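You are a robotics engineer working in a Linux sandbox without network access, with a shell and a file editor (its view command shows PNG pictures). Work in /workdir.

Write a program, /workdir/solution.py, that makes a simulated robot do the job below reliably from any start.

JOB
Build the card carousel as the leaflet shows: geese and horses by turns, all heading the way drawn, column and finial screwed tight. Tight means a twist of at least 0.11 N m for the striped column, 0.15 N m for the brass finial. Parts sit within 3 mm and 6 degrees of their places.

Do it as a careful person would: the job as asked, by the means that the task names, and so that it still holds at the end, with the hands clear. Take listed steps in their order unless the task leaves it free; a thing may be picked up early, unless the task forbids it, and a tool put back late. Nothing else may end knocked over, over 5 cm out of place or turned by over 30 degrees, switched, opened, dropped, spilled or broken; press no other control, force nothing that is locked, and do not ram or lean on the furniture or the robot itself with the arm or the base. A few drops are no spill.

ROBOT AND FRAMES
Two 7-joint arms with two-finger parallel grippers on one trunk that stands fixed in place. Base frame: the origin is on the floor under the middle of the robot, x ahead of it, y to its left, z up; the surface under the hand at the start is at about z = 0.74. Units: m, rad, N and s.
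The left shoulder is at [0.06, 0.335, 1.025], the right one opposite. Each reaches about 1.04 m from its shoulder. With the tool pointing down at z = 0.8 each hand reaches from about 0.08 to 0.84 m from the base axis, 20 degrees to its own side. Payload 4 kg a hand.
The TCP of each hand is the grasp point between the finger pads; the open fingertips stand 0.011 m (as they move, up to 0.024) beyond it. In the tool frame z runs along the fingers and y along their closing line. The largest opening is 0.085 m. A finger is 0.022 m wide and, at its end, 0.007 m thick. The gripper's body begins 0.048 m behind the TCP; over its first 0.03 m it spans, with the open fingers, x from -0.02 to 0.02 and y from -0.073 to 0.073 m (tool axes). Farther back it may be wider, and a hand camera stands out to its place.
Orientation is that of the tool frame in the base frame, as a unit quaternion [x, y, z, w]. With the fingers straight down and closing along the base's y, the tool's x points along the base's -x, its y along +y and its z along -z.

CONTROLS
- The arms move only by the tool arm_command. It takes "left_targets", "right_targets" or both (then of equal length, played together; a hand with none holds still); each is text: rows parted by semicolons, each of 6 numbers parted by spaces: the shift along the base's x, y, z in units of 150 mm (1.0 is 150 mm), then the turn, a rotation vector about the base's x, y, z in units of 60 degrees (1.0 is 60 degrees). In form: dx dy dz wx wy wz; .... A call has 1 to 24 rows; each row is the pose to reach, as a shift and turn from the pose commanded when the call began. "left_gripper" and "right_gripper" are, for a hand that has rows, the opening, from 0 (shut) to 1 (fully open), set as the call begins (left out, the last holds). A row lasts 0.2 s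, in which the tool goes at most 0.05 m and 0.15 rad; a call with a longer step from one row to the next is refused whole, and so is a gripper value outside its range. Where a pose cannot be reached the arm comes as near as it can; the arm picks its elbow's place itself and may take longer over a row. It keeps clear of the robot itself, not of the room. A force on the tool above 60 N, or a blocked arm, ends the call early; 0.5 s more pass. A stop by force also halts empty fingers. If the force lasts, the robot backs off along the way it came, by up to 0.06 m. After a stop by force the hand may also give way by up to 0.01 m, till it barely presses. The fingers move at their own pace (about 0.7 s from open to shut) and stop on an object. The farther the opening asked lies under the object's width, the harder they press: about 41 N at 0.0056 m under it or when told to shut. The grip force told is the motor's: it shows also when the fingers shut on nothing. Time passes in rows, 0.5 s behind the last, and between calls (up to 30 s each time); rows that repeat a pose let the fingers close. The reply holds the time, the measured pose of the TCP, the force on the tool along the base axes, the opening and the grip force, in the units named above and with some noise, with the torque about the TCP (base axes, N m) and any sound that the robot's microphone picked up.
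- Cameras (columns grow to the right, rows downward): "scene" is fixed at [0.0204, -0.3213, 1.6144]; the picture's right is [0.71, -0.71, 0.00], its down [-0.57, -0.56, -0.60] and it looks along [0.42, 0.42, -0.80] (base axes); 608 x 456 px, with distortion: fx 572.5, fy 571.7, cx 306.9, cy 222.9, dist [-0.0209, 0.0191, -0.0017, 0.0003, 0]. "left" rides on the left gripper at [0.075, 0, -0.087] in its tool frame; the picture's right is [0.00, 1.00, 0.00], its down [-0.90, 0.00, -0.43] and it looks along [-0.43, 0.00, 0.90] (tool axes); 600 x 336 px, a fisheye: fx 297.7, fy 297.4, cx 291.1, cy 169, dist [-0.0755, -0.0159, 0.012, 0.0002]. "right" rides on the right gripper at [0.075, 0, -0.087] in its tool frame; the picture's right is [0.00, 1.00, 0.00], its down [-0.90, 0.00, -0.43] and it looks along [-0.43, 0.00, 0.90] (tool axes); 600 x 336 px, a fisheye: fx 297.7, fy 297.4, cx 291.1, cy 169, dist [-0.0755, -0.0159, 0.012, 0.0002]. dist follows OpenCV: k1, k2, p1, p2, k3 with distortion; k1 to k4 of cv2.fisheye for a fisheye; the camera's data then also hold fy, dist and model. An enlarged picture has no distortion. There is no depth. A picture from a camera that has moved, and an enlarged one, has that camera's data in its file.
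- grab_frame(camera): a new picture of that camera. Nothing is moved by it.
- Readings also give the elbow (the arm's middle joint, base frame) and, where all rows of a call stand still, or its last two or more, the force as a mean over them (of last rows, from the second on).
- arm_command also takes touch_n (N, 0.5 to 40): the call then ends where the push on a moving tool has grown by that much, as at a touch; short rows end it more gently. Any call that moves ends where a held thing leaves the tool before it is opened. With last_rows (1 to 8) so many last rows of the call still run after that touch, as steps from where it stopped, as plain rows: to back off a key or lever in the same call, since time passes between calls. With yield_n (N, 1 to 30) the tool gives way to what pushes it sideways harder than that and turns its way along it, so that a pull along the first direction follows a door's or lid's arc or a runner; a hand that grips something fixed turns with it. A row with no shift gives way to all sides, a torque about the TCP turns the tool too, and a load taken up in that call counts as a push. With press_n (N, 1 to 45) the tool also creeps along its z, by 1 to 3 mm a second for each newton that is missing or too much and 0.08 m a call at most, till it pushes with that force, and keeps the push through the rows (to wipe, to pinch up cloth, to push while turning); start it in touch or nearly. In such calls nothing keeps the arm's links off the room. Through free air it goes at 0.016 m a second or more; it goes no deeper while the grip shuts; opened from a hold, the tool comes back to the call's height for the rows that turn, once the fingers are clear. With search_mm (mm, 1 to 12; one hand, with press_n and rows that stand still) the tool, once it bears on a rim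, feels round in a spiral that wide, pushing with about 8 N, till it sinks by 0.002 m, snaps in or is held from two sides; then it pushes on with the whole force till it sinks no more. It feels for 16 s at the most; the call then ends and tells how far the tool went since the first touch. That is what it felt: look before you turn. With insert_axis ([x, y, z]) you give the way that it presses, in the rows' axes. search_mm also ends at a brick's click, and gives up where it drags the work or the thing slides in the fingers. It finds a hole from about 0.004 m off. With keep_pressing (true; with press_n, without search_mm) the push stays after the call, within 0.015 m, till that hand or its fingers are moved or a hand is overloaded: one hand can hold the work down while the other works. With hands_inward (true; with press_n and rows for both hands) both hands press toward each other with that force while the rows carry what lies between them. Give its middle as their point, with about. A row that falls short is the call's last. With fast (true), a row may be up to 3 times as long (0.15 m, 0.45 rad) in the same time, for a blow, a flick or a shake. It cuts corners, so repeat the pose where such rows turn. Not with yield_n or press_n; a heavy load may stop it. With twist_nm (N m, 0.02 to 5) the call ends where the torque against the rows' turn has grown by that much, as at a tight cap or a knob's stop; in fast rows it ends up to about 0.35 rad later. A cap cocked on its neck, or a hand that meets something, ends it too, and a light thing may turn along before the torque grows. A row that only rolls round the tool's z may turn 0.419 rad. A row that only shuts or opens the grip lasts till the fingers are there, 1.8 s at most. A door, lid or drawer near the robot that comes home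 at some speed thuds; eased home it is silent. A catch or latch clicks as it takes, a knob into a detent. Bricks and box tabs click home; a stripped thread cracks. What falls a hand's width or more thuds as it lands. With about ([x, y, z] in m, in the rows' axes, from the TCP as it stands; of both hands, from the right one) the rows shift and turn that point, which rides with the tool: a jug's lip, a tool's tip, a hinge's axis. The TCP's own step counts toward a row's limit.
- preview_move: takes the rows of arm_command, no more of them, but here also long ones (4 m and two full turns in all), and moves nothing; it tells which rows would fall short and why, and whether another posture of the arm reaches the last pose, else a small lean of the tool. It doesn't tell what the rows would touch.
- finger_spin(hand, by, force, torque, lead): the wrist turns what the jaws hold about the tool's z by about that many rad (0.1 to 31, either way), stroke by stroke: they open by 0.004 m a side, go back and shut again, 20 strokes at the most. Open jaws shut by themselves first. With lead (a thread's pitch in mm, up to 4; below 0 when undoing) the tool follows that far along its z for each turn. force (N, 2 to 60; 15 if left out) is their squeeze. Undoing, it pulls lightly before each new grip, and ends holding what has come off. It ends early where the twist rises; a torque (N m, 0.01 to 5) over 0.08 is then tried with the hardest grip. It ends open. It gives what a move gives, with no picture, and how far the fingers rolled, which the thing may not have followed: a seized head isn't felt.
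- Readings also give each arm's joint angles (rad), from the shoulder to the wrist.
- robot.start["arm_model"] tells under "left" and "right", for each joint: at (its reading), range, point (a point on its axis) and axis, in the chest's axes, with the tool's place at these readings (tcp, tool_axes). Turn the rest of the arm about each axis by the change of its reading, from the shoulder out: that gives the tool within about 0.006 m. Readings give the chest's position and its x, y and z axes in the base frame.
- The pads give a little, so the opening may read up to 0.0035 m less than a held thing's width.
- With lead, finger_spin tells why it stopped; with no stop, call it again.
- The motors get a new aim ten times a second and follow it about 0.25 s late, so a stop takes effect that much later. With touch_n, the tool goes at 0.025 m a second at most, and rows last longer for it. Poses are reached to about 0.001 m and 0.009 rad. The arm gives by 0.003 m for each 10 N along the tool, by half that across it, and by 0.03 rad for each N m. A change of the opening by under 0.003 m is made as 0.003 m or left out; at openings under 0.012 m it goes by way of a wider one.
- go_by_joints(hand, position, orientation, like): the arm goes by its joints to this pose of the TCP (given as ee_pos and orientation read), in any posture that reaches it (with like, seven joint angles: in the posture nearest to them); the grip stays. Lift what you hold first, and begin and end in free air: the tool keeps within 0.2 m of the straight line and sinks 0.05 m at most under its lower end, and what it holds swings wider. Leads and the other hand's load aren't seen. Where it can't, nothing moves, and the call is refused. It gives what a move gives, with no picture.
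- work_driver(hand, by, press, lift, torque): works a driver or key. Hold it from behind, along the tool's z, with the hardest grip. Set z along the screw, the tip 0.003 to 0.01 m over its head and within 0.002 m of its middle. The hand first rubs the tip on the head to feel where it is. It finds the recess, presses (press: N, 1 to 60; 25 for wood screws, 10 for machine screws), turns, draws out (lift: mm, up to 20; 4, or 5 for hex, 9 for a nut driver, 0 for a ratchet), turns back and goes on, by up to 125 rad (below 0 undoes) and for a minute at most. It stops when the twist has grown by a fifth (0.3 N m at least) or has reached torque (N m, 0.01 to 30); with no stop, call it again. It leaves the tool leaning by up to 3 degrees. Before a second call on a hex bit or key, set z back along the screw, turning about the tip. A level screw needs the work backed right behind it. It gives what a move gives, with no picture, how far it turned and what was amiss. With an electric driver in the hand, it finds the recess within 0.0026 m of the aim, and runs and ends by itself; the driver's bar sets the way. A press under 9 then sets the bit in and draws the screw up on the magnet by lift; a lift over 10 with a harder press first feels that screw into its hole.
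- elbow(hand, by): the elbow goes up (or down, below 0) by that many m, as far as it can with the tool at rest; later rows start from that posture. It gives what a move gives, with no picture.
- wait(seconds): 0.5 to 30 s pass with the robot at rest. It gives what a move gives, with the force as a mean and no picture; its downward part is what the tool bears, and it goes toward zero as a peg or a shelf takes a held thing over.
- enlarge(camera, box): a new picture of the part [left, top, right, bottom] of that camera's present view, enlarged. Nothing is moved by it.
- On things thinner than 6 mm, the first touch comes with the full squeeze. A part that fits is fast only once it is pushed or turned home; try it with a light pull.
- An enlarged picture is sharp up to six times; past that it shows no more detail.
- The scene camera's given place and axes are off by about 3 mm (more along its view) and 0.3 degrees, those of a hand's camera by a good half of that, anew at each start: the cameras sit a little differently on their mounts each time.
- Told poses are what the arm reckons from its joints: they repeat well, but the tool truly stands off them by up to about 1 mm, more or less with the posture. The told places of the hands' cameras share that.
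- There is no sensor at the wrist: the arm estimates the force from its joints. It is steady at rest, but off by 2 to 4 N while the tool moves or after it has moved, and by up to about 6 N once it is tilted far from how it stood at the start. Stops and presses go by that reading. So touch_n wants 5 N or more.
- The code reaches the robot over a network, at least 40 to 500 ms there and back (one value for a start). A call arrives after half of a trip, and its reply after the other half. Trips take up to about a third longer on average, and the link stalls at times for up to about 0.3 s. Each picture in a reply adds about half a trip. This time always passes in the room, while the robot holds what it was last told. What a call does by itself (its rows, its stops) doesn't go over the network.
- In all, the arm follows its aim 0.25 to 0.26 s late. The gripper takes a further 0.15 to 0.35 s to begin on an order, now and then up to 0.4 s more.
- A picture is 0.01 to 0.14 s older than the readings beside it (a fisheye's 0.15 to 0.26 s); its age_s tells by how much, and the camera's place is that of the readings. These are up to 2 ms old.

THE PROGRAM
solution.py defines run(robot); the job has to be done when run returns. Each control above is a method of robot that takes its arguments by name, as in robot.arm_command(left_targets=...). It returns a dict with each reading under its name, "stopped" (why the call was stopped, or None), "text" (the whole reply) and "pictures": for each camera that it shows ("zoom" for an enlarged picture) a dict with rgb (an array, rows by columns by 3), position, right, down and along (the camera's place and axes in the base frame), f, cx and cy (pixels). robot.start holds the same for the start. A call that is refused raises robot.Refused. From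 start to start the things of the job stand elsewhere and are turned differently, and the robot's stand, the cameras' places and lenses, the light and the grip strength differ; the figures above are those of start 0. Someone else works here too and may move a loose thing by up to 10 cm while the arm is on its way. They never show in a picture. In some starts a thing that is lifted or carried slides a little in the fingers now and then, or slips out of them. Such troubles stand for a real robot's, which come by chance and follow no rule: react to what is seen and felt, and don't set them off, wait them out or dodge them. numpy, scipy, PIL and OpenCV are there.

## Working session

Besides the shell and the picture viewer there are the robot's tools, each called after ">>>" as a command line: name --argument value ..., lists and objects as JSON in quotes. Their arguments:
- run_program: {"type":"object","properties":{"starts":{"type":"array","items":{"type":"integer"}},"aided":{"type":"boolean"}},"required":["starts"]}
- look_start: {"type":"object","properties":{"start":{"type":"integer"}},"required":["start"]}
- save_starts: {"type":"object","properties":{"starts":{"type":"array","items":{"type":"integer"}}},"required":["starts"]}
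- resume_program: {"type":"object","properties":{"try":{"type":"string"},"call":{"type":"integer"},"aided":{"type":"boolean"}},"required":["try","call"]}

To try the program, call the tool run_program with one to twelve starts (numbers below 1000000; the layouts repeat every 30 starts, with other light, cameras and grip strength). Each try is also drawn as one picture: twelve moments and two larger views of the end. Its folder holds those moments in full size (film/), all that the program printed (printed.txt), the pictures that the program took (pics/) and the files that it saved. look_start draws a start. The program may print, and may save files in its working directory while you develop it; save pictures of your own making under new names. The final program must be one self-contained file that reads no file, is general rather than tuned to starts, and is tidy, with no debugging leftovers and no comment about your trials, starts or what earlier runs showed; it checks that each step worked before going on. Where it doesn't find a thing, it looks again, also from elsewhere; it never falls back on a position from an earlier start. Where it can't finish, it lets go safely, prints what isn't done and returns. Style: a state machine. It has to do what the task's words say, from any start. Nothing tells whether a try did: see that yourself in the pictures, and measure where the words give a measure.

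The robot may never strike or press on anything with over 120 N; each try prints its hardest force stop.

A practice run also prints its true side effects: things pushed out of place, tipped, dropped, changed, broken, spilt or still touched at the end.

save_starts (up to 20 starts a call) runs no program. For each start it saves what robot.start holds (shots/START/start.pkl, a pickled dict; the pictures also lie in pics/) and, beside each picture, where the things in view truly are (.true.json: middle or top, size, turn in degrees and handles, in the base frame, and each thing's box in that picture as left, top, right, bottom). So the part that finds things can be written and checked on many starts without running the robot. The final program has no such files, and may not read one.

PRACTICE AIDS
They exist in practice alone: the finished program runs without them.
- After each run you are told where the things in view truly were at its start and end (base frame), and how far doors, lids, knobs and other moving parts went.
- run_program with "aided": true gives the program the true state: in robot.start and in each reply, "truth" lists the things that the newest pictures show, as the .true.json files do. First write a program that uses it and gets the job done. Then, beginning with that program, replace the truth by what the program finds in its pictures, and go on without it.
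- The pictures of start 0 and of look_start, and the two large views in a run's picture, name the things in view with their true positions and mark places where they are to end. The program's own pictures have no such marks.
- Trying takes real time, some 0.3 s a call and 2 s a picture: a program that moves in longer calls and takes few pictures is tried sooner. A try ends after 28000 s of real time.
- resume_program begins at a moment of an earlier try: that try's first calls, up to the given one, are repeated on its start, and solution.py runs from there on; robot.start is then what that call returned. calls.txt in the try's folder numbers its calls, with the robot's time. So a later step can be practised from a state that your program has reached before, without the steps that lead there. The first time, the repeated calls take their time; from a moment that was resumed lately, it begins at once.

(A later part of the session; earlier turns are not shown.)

```bash
cd /workdir && ls && wc -l src/*.py && cat src/50_job.py
```

```text
out
pics
runs
shots
solution.py
src
start0
tools
   195 src/00_head.py
   263 src/10_vision.py
   130 src/15_survey.py
   120 src/20_shapes.py
   246 src/25_kinds.py
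   230 src/30_hand.py
   273 src/35_room.py
   226 src/40_plan.py
   194 src/45_eyes.py
   372 src/50_job.py
  2249 total


# ---------------------------------------------------------------- the job

class State(Enum):
    SURVEY = auto()
    CALIBRATE = auto()
    FIND = auto()
    PICK = auto()
    RELAY = auto()
    MOUNT = auto()
    SCREW = auto()
    CHECK = auto()
    STRAIGHTEN = auto()
    TURN_DECK = auto()
    REVIEW = auto()
    RECOVER = auto()
    FINISH = auto()
    DONE = auto()


PROBES = millimetres((0, 0, 0), (0, 0, 0), (1.8, 0, 0), (-1.8, 0, 0), (0, 1.3, 0), (0, -1.3, 0), (3.5, 0, 0), (-3.5, 0, 0))
STROKE, SHORT_STROKE, SNUG, PRESS = 180 * DEG, 24 * DEG, 8 * DEG, 4.0
TROUBLES_PER_STEP, RELAYS_PER_STEP, STRAIGHTENINGS_PER_PART = 10, 10, 3


class Job:
    def __init__(self, robot):
        self.link = Link(robot)
        self.hands = [Hand(self.link, side) for side in ("left", "right")]
        self.room = Room()
        self.pilot = Pilot(self.hands, self.room)
        self.planner = Planner(self.pilot)
        self.eyes = Eyes(self.planner)
        self.calibrated = self.reviewed = False
        self.part = None  # the part of this step, once it is chosen
        self.troubles, self.relays, self.misses, self.straightenings = Counter(), Counter(), Counter(), Counter()
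        self.state = State.SURVEY

    @property
    def step(self):
        return len(STEPS) - len(self.room.to_do())

    def run(self):
        while self.state is not State.DONE:
            self.planner.doubt = 0.04 * self.troubles[self.step]
            try:
                self.state = getattr(self, self.state.name.lower())()
            except Trouble as trouble:
                print(f"{self.state.name}: {trouble}")
                self.troubles[self.step] += 1
                self.state = State.RECOVER if self.troubles[self.step] < TROUBLES_PER_STEP else State.FINISH

    def pending(self):
        """The state in which the job goes on."""
        if not self.calibrated:
            return State.CALIBRATE
        if self.room.load:
            return State.RELAY if self.room.load.taken_lying and not self.room.load.part.kind.foot else State.MOUNT
        self.part = self.part or next((part for part in self.room.mounted() if not part.checked), None)
        if self.part and self.part.mounted:
            return State.SCREW if self.part.kind.twist and not self.part.tight else State.CHECK
        if not self.room.to_do():
            return State.FINISH
        return State.REVIEW if self.room.to_do()[0] is CANOPY and not self.reviewed else State.FIND

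    # ------------------------------------------------------------ states

    def survey(self):
        """Looks over the whole table."""
        self.eyes.overlook()
        self.eyes.read_views(self.part)
        return self.pending()

    def calibrate(self):
        """Learns how each camera sits on its hand, and reads the survey anew with that."""
        for hand in self.hands:
            self.eyes.calibrate(hand)
        self.calibrated, self.room.mat, self.room.holders = True, None, []
        self.eyes.read_views(self.part)
        return State.FIND

    def find(self):
        """Takes a close look where the survey has spotted the next part, until it is found."""
        room = self.room
        if not self.part or not self.part.pose:
            self.part = min(room.loose(self.part.kind if self.part else room.to_do()[0]),
                            key=lambda part: level_distance(part.pose.p, room.carousel.p) if part.pose else np.inf)
        part = self.part
        while part.pose and not self.eyes.examine(part):
            room.blanks.append(part.middle)
            part.pose = room.leads.pop(0) if room.leads else None
        if not part.pose:
            raise Trouble(f"the {part.kind.name} is not in sight")
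        fell, room.leads, room.blanks, room.left_at = room.left_at is not None, [], [], None
        if fell and part.kind is CANOPY and level_distance(part.pose.p, room.carousel.p) > CANOPY_RADIUS:
            self.part = None
            return State.REVIEW
        return State.PICK

    def pick(self):
        """Takes the part with a grip that also suits its seat, or else a place on the way there."""
        part, kind, planner = self.part, self.part.kind, self.planner
        direct = (kind.foot or not part.lying) and planner.transfer(part, self.room.places(kind, part.lying))
        if not direct and kind in FIGURES and (not part.lying or self.relays[self.step] % 4):
            if planner.transfer(part, [(0.0, part.pose)]):
                return State.TURN_DECK
        plan = direct or planner.transfer(part, planner.way_stations(part))
        if not plan:
            raise Trouble(f"no hand can get at the {kind.name}")
        _, hand, grip = plan
        self.reach_for(hand, part, grip)
        self.take_hold(hand, grip)
        self.room.load = Load(hand, part, grip, part.pose)
        closing = hand.pose.R[:, 1]
        self.room.load.place_at(part.pose.shifted(dot(hand.pose.p - part.middle, closing) * closing))
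        on_axis_of_carousel = level_distance(part.pose.p, self.room.carousel.p) < 10 * MM
        self.rise(hand, (HOVER + (kind.mouth - part.pose.p[2] if on_axis_of_carousel else 0)) * EZ, 4 * MM)
        return State.MOUNT if direct else State.RELAY

    def relay(self):
        """Sets the part down so that the next grip is a better one."""
        load = self.room.load
        self.relays[self.step] += 1
        choice = self.planner.place(load.hand, load.part, load.grip, self.planner.way_stations(load.part) + [(5.0, load.source)])
        if not choice or self.relays[self.step] > RELAYS_PER_STEP:
            raise Trouble(f"the {load.part.kind.name} cannot be brought to its seat")
        self.set_down(choice[1])
        return State.FIND

    def mount(self):
        """Puts the part in the hand onto the carousel."""
        room, load = self.room, self.room.load
        hand, part, kind = load.hand, load.part, load.part.kind
        choice = self.planner.place(hand, part, load.grip, room.places(kind, load.taken_lying))
        if not choice:
            return State.RELAY
        seat = room.carousel.inverse() @ choice[1]
        mouth, rest = (Pose(at_height(seat.p, z), seat.R) for z in (kind.mouth, kind.seat + kind.thread))
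        self.eyes.sight(mouth)
        load.goal = room.carousel @ rest
        self.pilot.travel(hand, room.carousel @ mouth.shifted(HOVER * EZ) @ load.grip.tool)
        if kind.foot:
            self.eyes.measure_foot(mouth)
        else:
            self.eyes.measure_load()
        self.line_up(room.carousel @ mouth @ Pose(PROBES[self.misses[part] % len(PROBES)]))
        foot = self.lower_to(rest.p[2], lightly=kind in FIGURES)
        if foot.p[2] < (mouth.p[2] + rest.p[2]) / 2:
            if room.is_seat(kind, room.carousel @ rest):
                room.add_to_carousel(part, room.carousel @ rest)
            else:
                part.pose = room.left_at = room.carousel @ rest
            self.let_go()
            return self.pending()
        on_rim = foot.p[2] < kind.mouth + 10 * MM
        if on_rim:
            load.place_at(Pose(at_height(foot.p, kind.mouth), foot.R))  # the rim tells the foot's true height
        self.rise(hand, HOVER * EZ, 4 * MM)
        self.misses[part] += 1
        if self.misses[part] % 4 == 0 or not on_rim:
            raise Trouble(f"the {kind.name} does not go into its seat")
        return State.MOUNT

    def screw(self):
        """Turns the part clockwise, stroke by stroke, until there have been three signs that it is tight."""
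        part, kind = self.part, self.part.kind
        choice = self.planner.turning([part], -STROKE - SNUG)
        if not choice:
            raise Trouble(f"no hand can turn the {kind.name}")
        _, hand, _, grip = choice
        self.reach_for(hand, part, grip)
        start, signs = part.pose @ grip.tool, 0
        for _ in range(24):
            ahead = THREAD_TURNS - SHORT_STROKE / 2 - part.turned
            turned, stopped, twist = self.stroke(hand, grip, np.clip(ahead, SHORT_STROKE, STROKE))
            more = stopped + (twist > kind.twist + 0.02) + (twist > 2 * kind.twist)
            part.turned, signs = part.turned + turned, signs + more if more or ahead < 0 else 0
            if signs >= 3:
                part.pose, part.tight = Pose(at_height(self.room.carousel.p, kind.seat), part.pose.R), True
                self.clear_of(hand, part)
                return State.CHECK
            hand.roll(turned, 0.4)
            hand.move(start)
        raise Trouble(f"the {kind.name} does not get tight")

    def check(self):
        """Looks whether the part sits in its place."""
        part = self.part
        pose = self.eyes.inspect(part)
        if not pose or np.linalg.norm(pose.p - part.pose.p) > 2.5 * MM or pose.lean > 5.5 * DEG:
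            if not part.tight:
                part.pose = self.room.left_at = pose or part.pose
                part.mounted = False
            raise Trouble(f"the {part.kind.name} does not sit in its place")
        if part.kind in FIGURES and pose.lean > UPRIGHT and self.straightenings[part] < STRAIGHTENINGS_PER_PART:
            return State.STRAIGHTEN
        part.checked, self.part = True, None
        return self.pending()

    def straighten(self):
        """Pinches a figure that leans in its slot, which draws it upright."""
        self.straightenings[self.part] += 1
        self.lead_round([self.part], 0.0)
        return State.CHECK

    def turn_deck(self):
        """Turns the deck by one of its figures, to bring the free seats within reach."""
        self.relays[self.step] += 1
        to_the_robot = min((wrap(np.pi - bearing(place.p - self.room.carousel.p))
                            for _, place in self.room.places(self.part.kind, self.part.lying)), key=abs)
        angle = np.copysign(45 * DEG, to_the_robot)
        if self.relays[self.step] > RELAYS_PER_STEP or not self.lead_round(self.room.mounted(*FIGURES), angle):
            raise Trouble(f"no seat for the {self.part.kind.name} is within reach")
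        return State.FIND

    def review(self):
        """Looks at all figures once more, before the canopy covers them."""
        for part in self.eyes.doubtful_figures():
            part.checked = False
        self.reviewed = True
        return self.pending()

    def recover(self):
        """Frees the hands, and has everything looked at anew."""
        load = self.room.load
        if load and not load.hand.holds(load.grip):
            over_its_goal = load.goal and level_distance(load.pose().p, load.goal.p) < 15 * MM
            load.part.pose, self.room.left_at, self.room.load = None, load.goal if over_its_goal else load.pose(), None
        for hand in self.hands:
            hand.settle()
            if hand.pose.p[2] < 1.0:
                if not self.room.load_of(hand) and hand.reading("grasp_force") > 5:
                    hand.grip(hand.width + 12 * MM)
                hand.shift(min(0.1, 1.02 - hand.pose.p[2]) * way_out(hand.pose), 0.012)
                hand.settle()
        return State.SURVEY

    def finish(self):
        """Puts down what is still held, clears the hands and tells what is not done."""
        undone = [kind.name for kind in self.room.to_do()]
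        letting_go = [self.recover, self.give_back, self.drop_gently] if undone else []
        for action in letting_go + [partial(self.pilot.park, hand) for hand in self.hands]:
            try:
                action()
            except Trouble as trouble:
                print(f"FINISH: {trouble}")
        print("Not done: " + ", ".join(undone) if undone else "The carousel is built.")
        return State.DONE

    # ------------------------------------------------------------ handling

    @staticmethod
    def rise(hand, by, step):
        stopped = hand.shift(by, step)
        if stopped:
            raise Trouble(f"the {hand.side} hand was stopped on its way up: {stopped}")

    def clear_of(self, hand, part):
        self.rise(hand, over(hand.pose, hand.width, part.top).p - hand.pose.p, 0.012)

    def reach_for(self, hand, part, grip):
        """Brings the open fingers round the part, after a last look from above."""
        self.pilot.travel(hand, over(part.pose @ grip.tool, grip.opening, part.top), grip.opening)
        self.eyes.last_look(hand, part)
        self.descend(hand, part, grip)

    def descend(self, hand, part, grip):
        goal = part.pose @ grip.tool
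        hand.move(over(goal, grip.opening, part.top, 6 * MM))
        if hand.shift(goal.p - hand.pose.p, 4 * MM, touch_n=10) and hand.pose.p[2] > goal.p[2] + 1.5 * MM:
            self.room.bumps.append(goal)
            raise Trouble(f"the fingers met something on their way down to the {part.kind.name}")

    def take_hold(self, hand, grip):
        hand.grip(0.0)
        if not hand.holds(grip):
            raise Trouble(f"the fingers did not close on the {self.part.kind.name}")

    def lead_round(self, figures, angle):
        """Pinches one of these figures upright and leads it round by the angle; returns whether one was in reach."""
        choice = self.planner.turning(figures, angle)
        if choice:
            _, hand, figure, grip = choice
            grip = replace(grip, opening=grip.opening + 7 * MM)
            self.pilot.travel(hand, over(figure.pose @ grip.tool, grip.opening, figure.top), grip.opening)
            self.eyes.locate_carousel(hand)
            self.descend(hand, figure, grip)
            self.take_hold(hand, grip)
            if angle:
                hand.roll(angle, 0.04, about=at_height(self.room.carousel.p - hand.pose.p, 0).tolist())
                self.room.move_carousel(self.room.carousel.spun(angle))
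            hand.grip(grip.opening)
            self.clear_of(hand, figure)
        return bool(choice)

    def line_up(self, mouth):
        """Brings the load's foot down to just above this pose, correcting its way as it goes."""
        load = self.room.load
        for _ in range(7):
            foot = load.pose(load.hand.glance().tool)
            off, height = at_height(mouth.p - foot.p, 0), foot.p[2] - mouth.p[2]
            if height < 4.5 * MM and np.linalg.norm(off) < 0.6 * MM:
                return
            askew = turn_vector(mouth.R @ foot.R.T)
            askew = askew if np.linalg.norm(askew) > 0.7 * DEG else np.zeros(3)
            move = off + ((2.5 if 4.5 * MM < height < 12 * MM else 8) * MM - height) * EZ
            row = np.append(move - np.cross(askew, foot.p - load.hand.pose.p), askew)
            if load.hand.send([row * k / 4 for k in (1, 2, 3, 4, 4)], touch_n=9):
                return

    def lower_to(self, z, lightly=False):
        """Lowers the load's foot to this height, or until it bears on something; returns the load's pose.

        Lightly, it ends a hair above that height: a push off the axis would rock the deck.
        """
        load, aim = self.room.load, z + (0.6 if lightly else -4) * MM
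        for force in (6, 8):
            load.hand.shift((aim - load.pose().p[2]) * EZ, 1.3 * MM, touch_n=force)
            if not load.hand.holds(load.grip):
                raise Trouble(f"the {load.part.kind.name} has left the fingers")
            if load.pose().p[2] < z + 2 * MM:
                break
        return load.pose()

    def stroke(self, hand, grip, angle):
        """Grips, turns clockwise and lets go; returns the turn, whether a twist stopped it, and the twist at its end.

        Pressing down keeps the base from turning along. A stop by twist turns the hand back a little,
        so a short slow turn follows it.
        """
        self.take_hold(hand, grip)
        yaw = hand.pose.yaw
        stopped = bool(hand.roll(-angle, 0.16 if angle > SHORT_STROKE else 0.06, press_n=PRESS, twist_nm=0.25))
        if stopped:
            hand.roll(-SNUG, 0.04, press_n=PRESS)
        loaded = hand.reading("ft_torque")[2]
        hand.grip(grip.opening)
        return wrap(yaw - hand.pose.yaw - angle / 2) + angle / 2, stopped, loaded - hand.reading("ft_torque")[2]

    def let_go(self):
        load, self.room.load = self.room.load, None
        load.hand.grip(load.grip.opening)
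        self.clear_of(load.hand, load.part)

    def set_down(self, place):
        load = self.room.load
        self.pilot.travel(load.hand, place.shifted(HOVER * EZ) @ load.grip.tool)
        into_holder = load.part.kind.foot and not load.taken_lying
        if not into_holder:
            self.eyes.measure_load()
        self.line_up(place.shifted((TAB_LENGTH if into_holder else 3 * MM) * EZ))
        self.lower_to(place.p[2])
        load.part.pose = self.room.left_at = place
        self.let_go()

    def give_back(self):
        if self.room.load:
            self.set_down(self.room.load.source)

    def drop_gently(self):
        """Lowers a load that could not be given back onto whatever is below it, and lets go."""
        load = self.room.load
        if load:
            load.hand.settle()
            load.hand.shift(-self.room.over_floor(load.pose().point(load.part.kind.surface)) * EZ, 4 * MM, touch_n=6)
            load.part.pose = load.pose()
            self.let_go()


def run(robot):
    Job(robot).run()
```

```bash
cd /workdir && cat src/00_head.py && cat tools/ed.py tools/build.sh tools/sol.sh tools/devhook.py
```

```text
"""Builds the card carousel of the leaflet, with two arms and their hand cameras.

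The program is a state machine that takes each part of the leaflet through the states PICK, MOUNT,
SCREW and CHECK. Parts are spotted by their colours in wide pictures and measured by their outlines
in enlarged ones. A state that does not work out raises Trouble, which leads to RECOVER.

Lengths are in metres and angles in radians, in the robot's base frame.
"""
from collections import Counter
from dataclasses import dataclass, field, replace
from enum import Enum, auto
from functools import lru_cache, partial
from heapq import heapify, heappop, heappush
from typing import Callable

import cv2
import numpy as np
from scipy.ndimage import gaussian_filter1d
from scipy.optimize import least_squares
from scipy.spatial.transform import Rotation

MM = 0.001
DEG = np.pi / 180
EX, EY, EZ = np.eye(3)

# The workplace.
TABLE_Z, MAT_Z = 0.740, 0.749
MAT_HALF = np.array([165, 390]) * MM
LEAFLET_HALF_WIDTH, LEAFLET_LENGTH, LEAFLET_LEAN = 210 * MM, 305 * MM, 30 * DEG
HOLDER_TOP = MAT_Z + 11 * MM

# The kit.
BASE_RADIUS, BASE_HEIGHT, BASE_BEVEL = 76 * MM, 20 * MM, 2 * MM
SHAFT_RADIUS, SHAFT_BEVEL, SPINDLE_LENGTH, BORE_RADIUS = 4 * MM, 1 * MM, 43 * MM, 4.5 * MM
WASHER_RADIUS, WASHER_HEIGHT = 16 * MM, 4 * MM
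DECK_RADIUS, DECK_HEIGHT, DECK_HUB_RADIUS, DECK_HUB_HEIGHT = 70 * MM, 10 * MM, 15 * MM, 16 * MM
SLOT_CIRCLE, SLOT_LENGTH, SLOT_WIDTH = 52 * MM, 14.6 * MM, 3.3 * MM
COLUMN_RADIUS, COLUMN_HEIGHT, ROD_LENGTH = 15 * MM, 78 * MM, 53 * MM
CANOPY_RADIUS, CANOPY_RIM, CANOPY_HEIGHT = 77.8 * MM, 8 * MM, 48 * MM
CANOPY_HUB_RADIUS, CANOPY_HUB_HEIGHT, CANOPY_SKIRT = 12 * MM, 14 * MM, 5.5 * MM
FINIAL_RADIUS, FINIAL_WAIST, FINIAL_HEIGHT = 12 * MM, 14 * MM, 27 * MM
FINIAL_TOP_RADIUS, FINIAL_BORE = 7 * MM, 2.75 * MM
FIGURE_HEIGHT, FIGURE_THICKNESS, TAB_LENGTH = 91.5 * MM, 3 * MM, 9.6 * MM
FLAG_RADIUS, FLAG_LENGTH = 2.5 * MM, 57 * MM

# Heights in the finished carousel.
BASE_TOP = MAT_Z + BASE_HEIGHT
SPINDLE_TOP = BASE_TOP + SPINDLE_LENGTH
DECK_TOP = BASE_TOP + WASHER_HEIGHT + DECK_HEIGHT
COLUMN_TOP = DECK_TOP + DECK_HUB_HEIGHT + 0.5 * MM + COLUMN_HEIGHT
ROD_TOP = COLUMN_TOP + ROD_LENGTH
CANOPY_TOP = ROD_TOP - 10.5 * MM
FINIAL_TOP = CANOPY_TOP + FINIAL_HEIGHT
FLAG_DEPTH = 13 * MM
THREAD_LENGTH, THREAD_TURNS = 3.5 * MM, 1080 * DEG
UPRIGHT = 2 * DEG  # the greatest lean of a figure that is left as it is

# The robot.
SHOULDER = {"left": np.array([0.06, 0.335, 1.025]), "right": np.array([0.06, -0.335, 1.025])}
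UPPER_ARM, FOREARM, WRIST_TO_TCP = 0.4207, 0.3144, 0.3095
FULL_OPENING, FINGER_WIDTH = 85 * MM, 22 * MM


class Trouble(Exception):
    """A step did not work out."""


# ---------------------------------------------------------------- geometry

def unit(v):
    return np.asarray(v, float) / np.linalg.norm(v, axis=-1, keepdims=True)


def dot(a, b):
    return (a * b).sum(-1)


def heading(angle):
    """The level unit vector at this angle from the base's x."""
    return np.array([np.cos(angle), np.sin(angle), 0.0])


def bearing(v):
    return np.arctan2(v[1], v[0])


def wrap(angle, period=2 * np.pi):
    return (angle + period / 2) % period - period / 2


def angle_about(axis, a, b):
    """The angle from a to b, both square to the axis."""
    return np.arctan2(dot(np.cross(a, b), axis), dot(a, b))


def at_height(point, z):
    return np.array([point[0], point[1], z])


def level_distance(a, b):
    return np.hypot(a[0] - b[0], a[1] - b[1])


def turn(vector):
    """The rotation matrix of a rotation vector."""
    return cv2.Rodrigues(np.asarray(vector, float))[0]


def turn_vector(matrix):
    return Rotation.from_matrix(matrix).as_rotvec()


def turn_onto(a, b):
    """The least rotation that takes direction a to direction b."""
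    axis = np.cross(unit(a), unit(b))
    sine = np.linalg.norm(axis)
    return turn(axis / max(sine, 1e-12) * np.arctan2(sine, unit(a) @ unit(b)))


def turns(vectors):
    return Rotation.from_rotvec(vectors).as_matrix()


def turn_between(a, b):
    return np.arccos(np.clip(((a.R * b.R).sum((-1, -2)) - 1) / 2, -1, 1))


def tool_axes(yaw, tilt=0.0):
    """Fingers down, camera towards the robot; leant by tilt to the camera's side, then yawed."""
    return turn(yaw * EZ) @ turn(-tilt * EY) @ np.diag([-1.0, 1.0, -1.0])


def millimetres(*values):
    return np.array(values, float) * MM


def degrees(start, stop, step):
    return np.arange(start, stop, step) * DEG


class Pose:
    """A rigid frame: its origin p and the matrix R whose columns are its axes."""

    def __init__(self, p=(0, 0, 0), R=np.eye(3)):
        self.p, self.R = np.array(p, float), np.array(R, float)

    @staticmethod
    def stack(poses):
        """Many poses as one, so that they can be multiplied from the right at once."""
        return Pose([pose.p for pose in poses], [pose.R for pose in poses])

    def __getitem__(self, index):
        return Pose(self.p[index], self.R[index])

    def __matmul__(self, other):
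        return Pose(self.p + self.R @ other.p, self.R @ other.R)

    def point(self, local):
        return self.p + np.asarray(local, float) @ self.R.T

    def inverse(self):
        back = np.linalg.inv(self.R)
        return Pose(-back @ self.p, back)

    def shifted(self, by):
        return Pose(self.p + by, self.R)

    def turned(self, vector, pivot):
        rotation = turn(vector)
        return Pose(pivot + rotation @ (self.p - pivot), rotation @ self.R)

    def nudged(self, six):
        """Shifted and turned a little in its own axes."""
        return self @ Pose(six[:3], turn(six[3:]))

    def spun(self, angle):
        """Turned about the upright through its origin."""
        return self.turned(angle * EZ, self.p)

    def erect(self):
        """Turned the least way that makes z point up."""
        return Pose(self.p, turn_onto(self.R[:, 2], EZ) @ self.R)

    @property
    def lean(self):
        return np.arccos(np.clip(self.R[2, 2], -1, 1))

    @property
    def yaw(self):
        return bearing(self.R[:, 1]) - np.pi / 2


CAMERA = Pose([0.075, 0.0, -0.0877], turn(-25.47 * DEG * EY) @ turn(90 * DEG * EZ))  # in the tool's axes


import glob
def sub(p,*pairs):
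    p=glob.glob('/workdir/src/'+p+'*')[0] if '/' not in p else p
    s=open(p).read()
    for a,b in zip(pairs[::2],pairs[1::2]):
        assert s.count(a)==1,(p,s.count(a),a); s=s.replace(a,b)
    open(p,'w').write(s)
#!/bin/bash
# build.sh -> lib.py (all of src/)
cd /workdir; cat src/*.py > tools/lib.py; python3 -c "import sys; sys.path.insert(0,'tools'); import lib"
#!/bin/bash
# sol.sh ["RUN/state.pkl ..."] [stop expr] [statement on job j]  -> dev stub (the state is chosen by the start's number)
cd /workdir; bash tools/build.sh
cat > solution.py <<F
import sys,os; sys.path.insert(0,'/workdir/tools')
import devhook
from lib import *
def run(robot):
    devhook.G['stop']=lambda j: ${2:-sum(j.troubles.values())>0}
    start=os.getcwd().split('_start')[-1]
    states=['/workdir/runs/'+s for s in "$1".split() if '_start%s/'%start in s]
    j=devhook.make(robot,states[0] if states else None)
    ${3:-pass}
    j.run()
F
# development wrapper: logs, overlays, resume.
import sys,os,pickle,time,glob,io
sys.path.insert(0,'/workdir/tools')
import lib
from lib import *
np.set_printoptions(precision=1,suppress=True,linewidth=200)
KINDS={k.name:k for k in [BASE]+STEPS}
G=dict(n=0,calls=0,job=None,truth={},t0=time.time(),pics=True,stop=None,previews=0,after=None)
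def log(*a):
    with open('log.txt','a') as f: print('[%d %.0fs]'%(G['calls'],time.time()-G['t0']),*a,file=f)
class P(pickle.Pickler):
    def persistent_id(s,o):
        if isinstance(o,Kind): return ('kind',o.name)
        if G['job'] is not None and o is G['job'].link.robot: return ('robot',0)
class U(pickle.Unpickler):
    def persistent_load(s,i): return KINDS[i[1]] if i[0]=='kind' else s.robot
def load(path,robot=None):
    u=U(open(path,'rb')); u.robot=robot; return u.load()
def dump(o,path): P(open(path,'wb')).dump(o)
def draw(v,shape,pose):
    im=np.nan_to_num(getattr(v,'raw',v.rgb)).astype(float); im[np.isnan(v.rgb[...,0])]*=[.6,.6,1.5]
    im=(255*(im.clip(0,255)/255)**.75).astype(np.uint8)[...,::-1].copy()
    for u in v.project(seen_outline(shape,pose,v)[:,0]): cv2.circle(im,tuple(int(x) for x in np.round(u*8).clip(-1e5,1e5)),9,(255,0,255),-1,cv2.LINE_AA,3)
    return im
def freeze(view):
    v=View.__new__(View); v.__dict__.update(view.__dict__); v.nan=np.packbits(np.isnan(v.rgb[...,0])); v.rgb=None; v.raw=cv2.imencode('.png',v.raw)[1]; return v
def truth_of(kind,near):
    T=[t for t in G.get('last',[]) if t['name'].split()[-1]==kind.name]
    return min(T,key=lambda t:np.linalg.norm(np.array(t['centre'])-near)) if T else None
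def tstr(kind,pose):
    m=pose.point(kind.middle); t=truth_of(kind,m)
    return '' if not t else 'TRUE d%s tilt %s yaw %s (est lean %.1f yaw %.0f)'%(((np.array(t['centre'])-m)*1000).round(),t['tilt'],t['yaw'],pose.lean/DEG,pose.yaw/DEG)
def cur():
    j=G['job']; return j.part.kind if j.part else (j.room.to_do()+[FLAG])[0]
def install():
    call0,view0,find0=Link.call,View.__init__,lib.find
    def vinit(s,*a): view0(s,*a); s.raw=s.rgb.astype(np.uint8)
    def find(views,shape,guess,spans,frame=None,blank=None):
        p,s=find0(views,shape,guess,spans,frame,blank); G['n']+=1; who=sys._getframe(1).f_code.co_name.replace('<dictcomp>','review'); f=guess
        kind=cur(); name='f%03d_%s_%s'%(G['n'],kind.name,who)
        log('  ',name,'sup %.2f'%s,'p',p.p*1000,'loc',(p.p-f.p)@f.R*1000,'rot',turn_vector(f.R.T@p.R)/DEG,tstr(kind,p) if shape is kind.shape or shape is kind.foot else '')
        if G['pics']:
            cv2.imwrite(name+'.jpg',np.hstack([draw(v,shape,p) for v in views]),[1,88])
            if who!='fit_freely': pickle.dump(([freeze(v) for v in views],f,p,spans,frame,G.get('last')),open(name+'.pkl','wb'))
        return p,s
    def call(s,control,**a):
        if control!='preview_move': G['calls']+=1
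        else: G['previews']+=1
        r=call0(s,control,**a); j=G['job']
        if control=='preview_move':
            if 'fall short' in r['text']: log('      preview',sys._getframe(2).f_code.co_name,[l[:150] for l in r['text'].split('\n') if 'fall short' in l])
            return r
        if r.get('pictures'): G['last']=r.get('truth') or []
        for t in r.get('truth') or []: G['truth'].setdefault(t['name'],[]).append((G['calls'],t))
        side='left' if 'left_targets' in a else 'right' if 'right_targets' in a else a.get('hand')
        opts={k:v for k,v in a.items() if 'targets' not in k and k not in('position','orientation','like')}
        extra=[l for l in r['text'].split('\n') if l and not l.startswith(('t:','left_','right_','chest','left joints','right joints','stopped'))] if side else []
        if side and (opts or r['stopped'] or extra):
            log('     ',side[0],opts,'p',np.array(r[side+'_ee_pos'])*1000,'F',np.array(r[side+'_ft_force']),'Tz %.2f'%r[side+'_ft_torque'][2],'w %.1f g %.0f'%(r[side+'_width']*1000,r[side+'_grasp_force']),(r['stopped'] or '')[:90],[e[:140] for e in extra] or '',[(t['name'][-6:],t['yaw']) for t in r.get('truth') or [] if t['name'][-4:] in('nial','base','lumn')] if j.state is State.SCREW else '')
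        if control=='grab_frame' and j.room.load and j.room.load.hand.side==a['camera']:
            ld=j.room.load; v=View(r['pictures'][a['camera']],ld.hand.mount_error)
            log('      glance foot',(ld.pose(v.tool).p*1000).round(2).tolist())
        if G['after']: G['after'](j,control,a,r)
        return r
    lib.find,Link.call,View.__init__=find,call,vinit
    for st in State:
        if st is State.DONE: continue
        def wrapped(s,f=getattr(Job,st.name.lower()),st=st):
            if s.state is not st: return f(s)
            log('==',st.name,cur().name,s.step,'t=%.0f'%s.link.readings['t'],'previews',G['previews'])
            if st in (State.FIND,State.FINISH) and s.step and G['truth']:
                T=[t for L in G['truth'].values() for c,t in L if c>G['calls']-8]; T={(t['name'],round(bearing(np.array(t['centre'])-s.room.carousel.p)*3/np.pi+.01)*(t['name'][9:12]!='dec')):t for t in T}
                log('   truth',[(t['name'][9:12],round(t['centre'][2]*1000),t['tilt']) for t in T.values() if t['name'][9:12] in('goo','hor','dec') and level_distance(t['centre'],s.room.carousel.p)<.07])
            if G['stop'] and G['stop'](s): return State.DONE
            views=s.eyes.views; s.eyes.views=[] if s.calibrated else views; rd=s.link.readings; s.link.readings=None
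            G['dump']=(G['calls'],G['previews'])
            dump(s,'state_%04d.pkl'%(G['calls']+G['previews'])); s.eyes.views=views; s.link.readings=rd
            try: return f(s)
            except Trouble as t: log('!! TROUBLE',t); raise
        setattr(Job,st.name.lower(),wrapped)
    rv=Eyes.read_views
    def read_views(s,*a):
        j=G['job']
        if G['pics']: pickle.dump([(h.side,v.raw,{k:x for k,x in v.__dict__.items() if k not in('rgb','raw')}) for h,v in s.views],open('views%d.pkl'%s.surveys,'wb'))
        if sum(j.troubles.values()):
            T={(t['name'],tuple(t['centre'])):t for L in G['truth'].values() for c,t in L if c>G['calls']-26}; pickle.dump(list(T.values()),open('truth%d.pkl'%s.surveys,'wb'))
            log('   TRUTH',[(t['centre'],t['yaw'],t['tilt']) for t in T.values() if t['name'].endswith(cur().name)])
        rv(s,*a); log('   mat',s.room.mat.p*1000,round(s.room.mat.yaw/DEG),'leaflet',s.room.leaflet.p*1000,round(s.room.leaflet.yaw/DEG),'; '.join('%s %s'%(p.kind.name,(p.middle*1000).round() if p.pose else None) for p in s.room.parts if not p.mounted or p.kind is BASE))
    Eyes.read_views=read_views
    tr=Planner.transfer
    def transfer(s,part,places):
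        r=tr(s,part,places)
        if r: t=part.pose@r[2].tool; log('   plan %.2f w%.0f o%.0f'%(r[0],r[2].width*1000,r[2].opening*1000),r[1].side,'z',t.R[:,2].round(2).tolist(),'x',t.R[:,0].round(2).tolist())
        return r
    Planner.transfer=transfer
install()
def make(robot,state=None):
    G.update(n=0,calls=0,previews=0,truth={},t0=time.time())
    if state:
        job=load(state,robot); job.link.readings=robot.start; G['calls']=int(state[-8:-4])
    else: job=Job(robot)
    G['job']=job
    if 't' not in robot.start or 'left_ee_pos' not in robot.start: job.link.call('wait',seconds=0.5)
    return job
def run(robot,state=None): make(robot,state).run()
def inject(plans):
    "opens the fingers once, at a random moment of carrying, in the given steps"
    start=int(os.getcwd().split('_start')[-1]); rnd=np.random.default_rng(start); todo={k:rnd.integers(0,4) for k in plans.get(start,[])}; send0=Hand.send
    def send(s,rows,**o):
        j=G['job']; load=j.room.load_of(s)
        if load and not o and len(rows)>2 and j.state in(State.MOUNT,State.RELAY) and j.step in todo and sys._getframe(1).f_code.co_name=='follow':
            todo[j.step]-=1
            if todo[j.step]<0:
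                del todo[j.step]; k=int(rnd.integers(1,len(rows))); send0(s,rows[:k]); log('DROP',load.part.kind.name,load.pose().p*1000)
                more=[np.append(r[:3]-rows[k-1][:3],np.zeros(3)) for r in rows[k:k+3]]
                send0(s,more,**{s.side+'_gripper':load.grip.opening/FULL_OPENING}); s.shift(.02*way_out(s.pose)); s.grip(0)
                return 'the held thing left the tool (injected)'
        return send0(s,rows,**o)
    Hand.send=send
```

```bash
cd /workdir && cat src/45_eyes.py src/15_survey.py
```

```text
# ---------------------------------------------------------------- looking

SURVEY_STATIONS = [(0.42, 0.17, 0), (0.42, 0.17, -25), (0.58, 0.17, -30), (0.50, 0.36, -25)]  # x, |y|, tilt
GLIMPSED, SEEN, FIGURE_SEEN, WELL_SEEN = 0.33, 0.45, 0.58, 0.7  # shares of an outline that have an edge on them


class Eyes:
    """Looks with the hands' cameras, and keeps up to date where things are thought to be."""

    def __init__(self, planner):
        self.planner, self.pilot, self.hands, self.room = planner, planner.pilot, planner.hands, planner.room
        self.surveys = 0
        self.views = []  # of the last survey, each with the hand that took it

    def overlook(self):
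        """Takes whole pictures of the table with the free hands, each time from other places."""
        free = [hand for hand in self.hands if not self.room.load_of(hand)]
        elsewhere = 0.04 * min(self.surveys, 1) * heading(2.4 * self.surveys)
        self.surveys, self.views = self.surveys + 1, []
        for hand in free:
            sides = (hand.sense,) if len(free) == 2 else (hand.sense, -0.5 * hand.sense)
            for x, y, tilt in [(x, side * y, tilt) for side in sides for x, y, tilt in SURVEY_STATIONS]:
                choice = self.planner.station(hand, elsewhere + [x, y, 1.12], tilt * DEG)
                if choice:
                    self.pilot.travel(hand, choice[1])
                    if hand.width < FULL_OPENING - 3 * MM:
                        hand.grip(FULL_OPENING)
                    self.views.append((hand, hand.glance()))

    def read_views(self, sought):
        if not self.views:
            raise Trouble("no hand gets a view of the table")
        casts = {hand: colour_cast([view for other, view in self.views if other is hand]) for hand in dict(self.views)}
        for hand, view in self.views:
            view.set_mount(hand.mount_error)
        self.room.read(Survey([view for _, view in self.views], [casts[hand] for hand, _ in self.views]), sought)

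    def calibrate(self, hand):
        """Looks at the base from all sides, to learn how the camera sits on this hand."""
        base, views, poses = self.room.parts[0], [], []
        top = base.pose.point(BASE_HEIGHT * EZ)
        around = bearing(top - SHOULDER[hand.side]) + hand.sense * degrees(40, 321, 56)
        for yaw, tilts in zip(around, 3 * [(0, -15), (25, 12, 0)]):
            choice = self.planner.viewpoint([hand], top, 0.05, yaws=yaw + degrees(-20, 21, 10), tilts=tilts)
            if choice:
                self.pilot.travel(hand, choice[2])
                views.append(hand.look(top, BASE_RADIUS + 12 * MM))
                pose, support = find(views[-1:], base_shape, base.pose, leeway(9, 9, 7, (0.6, 0.6, 0)))
                if support < SEEN:
                    raise Trouble("the base is not where it was seen")
                poses.append(pose)
        if len(views) < 3:
            raise Trouble(f"the {hand.side} hand cannot look at the base from enough sides")
        self.room.move_carousel(Pose(at_height(hand.calibrate(views, base_shape, poses, MAT_Z).p, 0)))

    def from_two_sides(self, part, size):
        """Enlarged pictures of all within this size about a part's middle; a mounted one's carousel is measured too."""
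        hands, views = self.hands, []
        while len(views) < 2:
            choice = self.planner.viewpoint(hands, part.middle, size, part, views and views[0])
            if not choice:
                raise Trouble(f"no hand can look at the {part.kind.name}")
            _, hand, pose = choice
            self.pilot.travel(hand, pose)
            if part.mounted and not views:
                self.locate_carousel(hand)
            hands = [hand]
            views.append(hand.look(part.middle, size + (8 if part.mounted else 20) * MM))
        return views

    @staticmethod
    def fit_best(views, kind, guesses, pose, support):
        """Tries to better a fit from one guess after another, until the part is well seen."""
        for guess, spans in guesses:
            if support < WELL_SEEN:
                found = find(views, kind.shape, guess, spans, guess @ Pose(kind.middle))
                pose, support = found if found[1] > support else (pose, support)
        return pose, support

    @staticmethod
    def fit_freely(views, kind, pose, support):
        """From the best fit of a part as it ought to stand, the same or a clearly better one in any attitude."""
        spans = leeway(4, 4, 5, (8, 8, 6 if kind.period else 0))
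        while True:
            free, free_support = find(views, kind.shape, pose, spans, pose @ Pose(kind.middle))
            if free_support < support + 0.08:
                return pose, support
            pose, support = free, free_support

    def examine(self, part):
        """Measures a loose part that has been spotted; returns whether it is there."""
        kind, views = part.kind, self.from_two_sides(part, part.kind.size)
        pose, support = self.fit_best(views, kind, kind.guesses(part.pose), part.pose, 0.0)
        pose, support = self.fit_freely(views, kind, *self.fit_best(views, kind, kind.second_guesses(pose), pose, support))
        rivals = [fit(views, other.shape, pose, leeway(1, 1, 1), pose)[1] for other in FIGURES
                  if kind in FIGURES and other is not kind]
        if support < (max(FIGURE_SEEN, *rivals) if rivals else SEEN):
            return False
        part.pose = pose
        self.room.fit_leaflet_behind(part)
        return True

    def inspect(self, part):
        """Where a mounted part truly is; None if it is not seen near its seat."""
        kind, views = part.kind, self.from_two_sides(part, part.kind.size)
        lean = 6 if kind.foot else 0
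        spans = leeway(2, 2, 0, (lean, lean if kind is FLAG else 0, 6 if kind.period else 0))
        pose, support = self.fit_freely(views, kind, *find(views, kind.shape, part.pose, spans, part.pose @ Pose(5 * MM * EZ)))
        return pose if support > GLIMPSED else None

    def doubtful_figures(self):
        """The mounted figures that are not plainly seen to stand upright."""
        views = self.from_two_sides(self.room.mounted(COLUMN)[0], BASE_RADIUS + 10 * MM)
        fits = {part: find(views, part.kind.shape, part.pose, leeway(1, 1, 0, (6, 0, 0)), part.pose @ Pose(5 * MM * EZ))
                for part in self.room.mounted(*FIGURES)}
        return [part for part, (pose, support) in fits.items() if support < 0.4 or pose.lean > UPRIGHT]

    def last_look(self, hand, part):
        """Measures once more where a part is, from right above it.

        Of a flat part that is seen edge on, only the place and heading of its plane are measured.
        """
        kind, view = part.kind, hand.look(part.middle, part.kind.size + 12 * MM)
        frame = Pose(part.middle).spun(bearing(hand.pose.R[:, 1]) - np.pi / 2)
        spans = leeway(0 if kind.foot and not part.lying else 5, 5, 0, (0, 0, 4 if kind.period or part.lying else 0))
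        pose, support = find([view], kind.shape, part.pose, spans, frame)
        if support < GLIMPSED:
            raise Trouble(f"the {kind.name} is not where it was seen")
        part.pose = pose

    def look_past_load(self, hand, point, radius):
        view, load = hand.look(point, radius), self.room.load_of(hand)
        if load:
            view.blind(load.pose(view.tool).point(load.part.kind.surface))
        return view

    def locate_carousel(self, hand):
        """Measures where the carousel stands and how its deck is turned."""
        widest = self.room.widest()
        disc = self.room.carousel.shifted(widest.seat * EZ)
        view = self.look_past_load(hand, disc.point(10 * MM * EZ), CANOPY_RADIUS + 15 * MM)
        pose, support = find([view], self.room.carousel_shape(), disc, leeway(9, 9, 0, (0, 0, 29 if widest is DECK else 0)))
        if support < GLIMPSED:
            raise Trouble("the carousel is not where it was seen")
        self.room.move_carousel(pose.shifted(-widest.seat * EZ))

    def sight(self, mouth):
        """Looks past the load at the carousel; mouth is where the load must go in, in the carousel's frame."""
        room, load = self.room, self.room.load
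        choice = self.planner.sighting((room.carousel @ mouth @ load.grip.tool).R, at_height(room.carousel.p, mouth.p[2]))
        if not choice:
            raise Trouble(f"the carousel cannot be seen past the {load.part.kind.name}")
        self.pilot.travel(load.hand, choice[1])
        self.locate_carousel(load.hand)
        if load.part.kind not in FIGURES:
            if not self.measure_mouth(self.look_past_load(load.hand, room.carousel.point(mouth.p), 20 * MM), mouth, 3):
                raise Trouble(f"the place for the {load.part.kind.name} is not seen")

    def measure_mouth(self, view, mouth, span):
        """Corrects the carousel's place by the shaft's tip, hole or slot that the load must meet, if that is seen."""
        due = self.room.carousel @ mouth
        pose, support = find([view], self.room.load.part.kind.socket, due, leeway(span, span))
        if support > 0.5:
            self.room.move_carousel(self.room.carousel.shifted(pose.p - due.p))
        return support > 0.5

    def measure_foot(self, mouth):
        """Measures the foot of a slim load and the mouth below it, from one place."""
        load = self.room.load
        kind, view = load.part.kind, load.hand.look(load.pose().p - 8 * MM * EZ, 25 * MM)
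        self.measure_mouth(view, mouth, 1.6)
        if load.taken_lying:
            self.measure_load()
        else:
            self.note_load(view, *find([view], kind.foot, load.pose(view.tool), leeway(12, 2.5), blank=kind.beyond_foot))

    def measure_load(self):
        """Measures how the load sits in the fingers."""
        load = self.room.load
        kind, view = load.part.kind, load.hand.look(load.pose().point(load.part.kind.middle), load.part.kind.size + 10 * MM)
        pads = view.tool @ Pose(10 * MM * EZ)
        askew = 4 if kind.foot else 0.6
        found = find([view], kind.shape, load.pose(view.tool), leeway(4, 0.8, 2, (askew, 3, askew - 0.6)), pads)
        if found[1] < WELL_SEEN:
            slid = find([view], kind.shape, load.pose(view.tool), leeway(8, 0.8, 10, (askew, 15, askew - 0.6)), pads)
            found = slid if slid[1] > found[1] + 0.08 else found
        self.note_load(view, *found)

    def note_load(self, view, pose, support):
        if support < GLIMPSED:
            raise Trouble(f"the {self.room.load.part.kind.name} is not seen in the fingers")
        self.room.load.place_at(pose, view.tool)
# ---------------------------------------------------------------- the survey

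WORK_AREA = ((0.13, 0.97), (-0.60, 0.56))
CELL = 2 * MM
PLAIN_TINTS = [(0.07, -0.02), (0.16, -0.165), (-0.35, -0.05)]  # of paper, table and base


def above(value, limit, softness=0.05):
    return np.clip(0.5 + (value - limit) / (2 * softness), 0, 1)


def tints(rgb):
    """Lightness, and red and blue against green, all as logarithms."""
    logs = np.log(rgb + 5)
    return logs.mean(-1), logs[..., 0] - logs[..., 1], logs[..., 2] - logs[..., 1]


def colour_cast(views):
    """A camera's colour cast: the shift that lays the tints of paper, table and base on ones that it often sees."""
    rgb = np.concatenate([v.rgb[(unhidden(v) > 0) & (np.abs(v.rgb.max(2) - 165) < 85)] for v in views])
    bins = np.arange(-1.005, 1, 0.01)
    often = np.log1p(cv2.GaussianBlur(np.histogram2d(*tints(rgb)[1:], [bins, bins])[0], (0, 0), 1))
    casts = grid(0.01, 0.2 * EX, 0.2 * EY)[:, :2]
    return casts[sum(often[tuple(np.digitize(casts + tint, bins).T - 1)] for tint in PLAIN_TINTS).argmax()]


def unhidden(view):
    """1 where a whole picture shows the room, 0 at the open fingers and the dark border."""
    down, across = np.indices(view.rgb.shape[:2]) - view.middle[::-1, None, None]
    fingers = (down > 0.1 * view.f) & (np.abs(across) > 0.27 * view.f)
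    return (~fingers & (np.hypot(across, down) < 0.9 * view.f)).astype(np.float32)


def colour_layers(view, cast):
    """For each colour of the kit, how far each pixel shows it."""
    light, red, blue = tints(view.rgb)
    red, blue = red - cast[0], blue - cast[1]
    lit, glaring = above(view.rgb.max(2), 30, 10) * unhidden(view), above(view.rgb[..., 1], 235, 12)
    green = above(-red, 0.12) * above(-blue, -0.1) * above(blue, -0.25) * lit
    mat_light = np.median(light[green > 0.5]) if (green > 0.5).any() else 0.0
    layers = {
        "green": green,
        "mint": green * above(light - mat_light - 2.5 * (red + 0.23), 0.38, 0.12),
        "blue": above(blue, 0.12) * above(blue - red, 0.2),
        "red": above(red, 0.42, 0.1) * above(blue, -0.02),
        "pink": above(red, 0.16) * above(blue, -0.08),
        "white": above(-np.abs(red), -0.14) * above(-np.abs(blue), -0.13),
        "wood": above(red, 0.02) * above(-blue, 0.1),
        "yellow": above(red, -0.02) * above(-blue, 0.2 - 0.1 * glaring) * above(-blue - red, 0.02),
        "gold": above(red, -0.02) * above(-blue, 0.4, 0.12) * above(-blue - red, 0.15),
    }
    return {"any": unhidden(view), **{name: (layer * lit).astype(np.float32) for name, layer in layers.items()}}


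def any_of(layers, colours):
    return np.minimum(sum(layers[colour] for colour in colours.split()), 1)


class Patch:
    """Points of a part, of which at least a share show one of some colours (or, if not wanted, none of them)."""

    def __init__(self, colours, points, share=1.0, wanted=True):
        self.colours, self.points = colours, np.atleast_2d(points)
        self.share, self.wanted = share, wanted

    def merit(self, share):
        """From the share of its points that show the colours."""
        return 0.02 + 0.98 * np.minimum((share if self.wanted else 1 - share) / self.share, 1)


class Survey:
    """Whole pictures from several places, laid together over the work area at any height."""

    def __init__(self, views, casts):
        self.views = views
        self.layers = [colour_layers(view, cast) for view, cast in zip(views, casts)]
        self.coarse = [np.arange(low, high, 4 * CELL) for low, high in WORK_AREA]
        self.size = tuple(4 * len(axis) for axis in self.coarse)
        self.corner = np.array([low for low, _ in WORK_AREA]) - 1.5 * CELL
        self.maps = {}

    def level(self, colours, z):
        """A map over x and y of how far these colours are seen at a height."""
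        step = int(round((z - MAT_Z) / (4 * MM)))
        if (colours, step) not in self.maps:
            x, y = np.meshgrid(*self.coarse, indexing="ij")
            plane = np.stack([x, y, np.full_like(x, MAT_Z + step * 4 * MM)], -1)
            shown, seen = np.zeros((2,) + self.size, np.float32)
            for view, layers in zip(self.views, self.layers):
                at = cv2.resize(view.project(plane).astype(np.float32), self.size[::-1])
                shown += cv2.remap(any_of(layers, colours), at, None, cv2.INTER_LINEAR)
                seen += cv2.remap(layers["any"], at, None, cv2.INTER_LINEAR)
            self.maps[colours, step] = (255 * shown / np.maximum(seen, 1)).astype(np.uint8)
        return self.maps[colours, step]

    def match(self, patches, pose):
        """A map of how well the patches fit, for every shift of the pose in x and y."""
        total = np.ones(self.size, np.float32)
        for patch in patches:
            shown, seen = np.zeros((2,) + self.size, np.uint16)
            for point in pose.point(patch.points):
                offsets = np.round(point[:2] / CELL).astype(int)
                to = tuple(slice(max(-k, 0), n - max(k, 0)) for k, n in zip(offsets, self.size))
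                source = tuple(slice(max(k, 0), n - max(-k, 0)) for k, n in zip(offsets, self.size))
                shown[to] += self.level(patch.colours, point[2])[source]
                seen[to] += self.level("any", point[2])[source]
            total *= patch.merit(shown / np.maximum(seen, np.float32(0.6 * 255 * len(patch.points))))
        return total

    def search(self, patches, attitudes, likelihood=None, count=1, apart=30 * MM):
        """The best places of a part as (merit, pose), best first.

        attitudes are poses over the origin; likelihood tells of points how well the part may be there.
        """
        best, which = np.zeros(self.size, np.float32), np.zeros(self.size, int)
        for k, attitude in enumerate(attitudes):
            merit = cv2.GaussianBlur(self.match(patches, attitude), (0, 0), 0.7)
            which[merit > best] = k
            best = np.maximum(best, merit)
        places = np.dstack([*(np.indices(self.size) * CELL + self.corner[:, None, None]), np.zeros(self.size)])
        if likelihood:
            best *= likelihood(places)
        found = []
        for _ in range(count):
            cell = np.unravel_index(best.argmax(), self.size)
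            found.append((best[cell], attitudes[which[cell]].shifted(places[cell])))
            cv2.circle(best, (int(cell[1]), int(cell[0])), int(apart / CELL), 0, -1)
        return found
```

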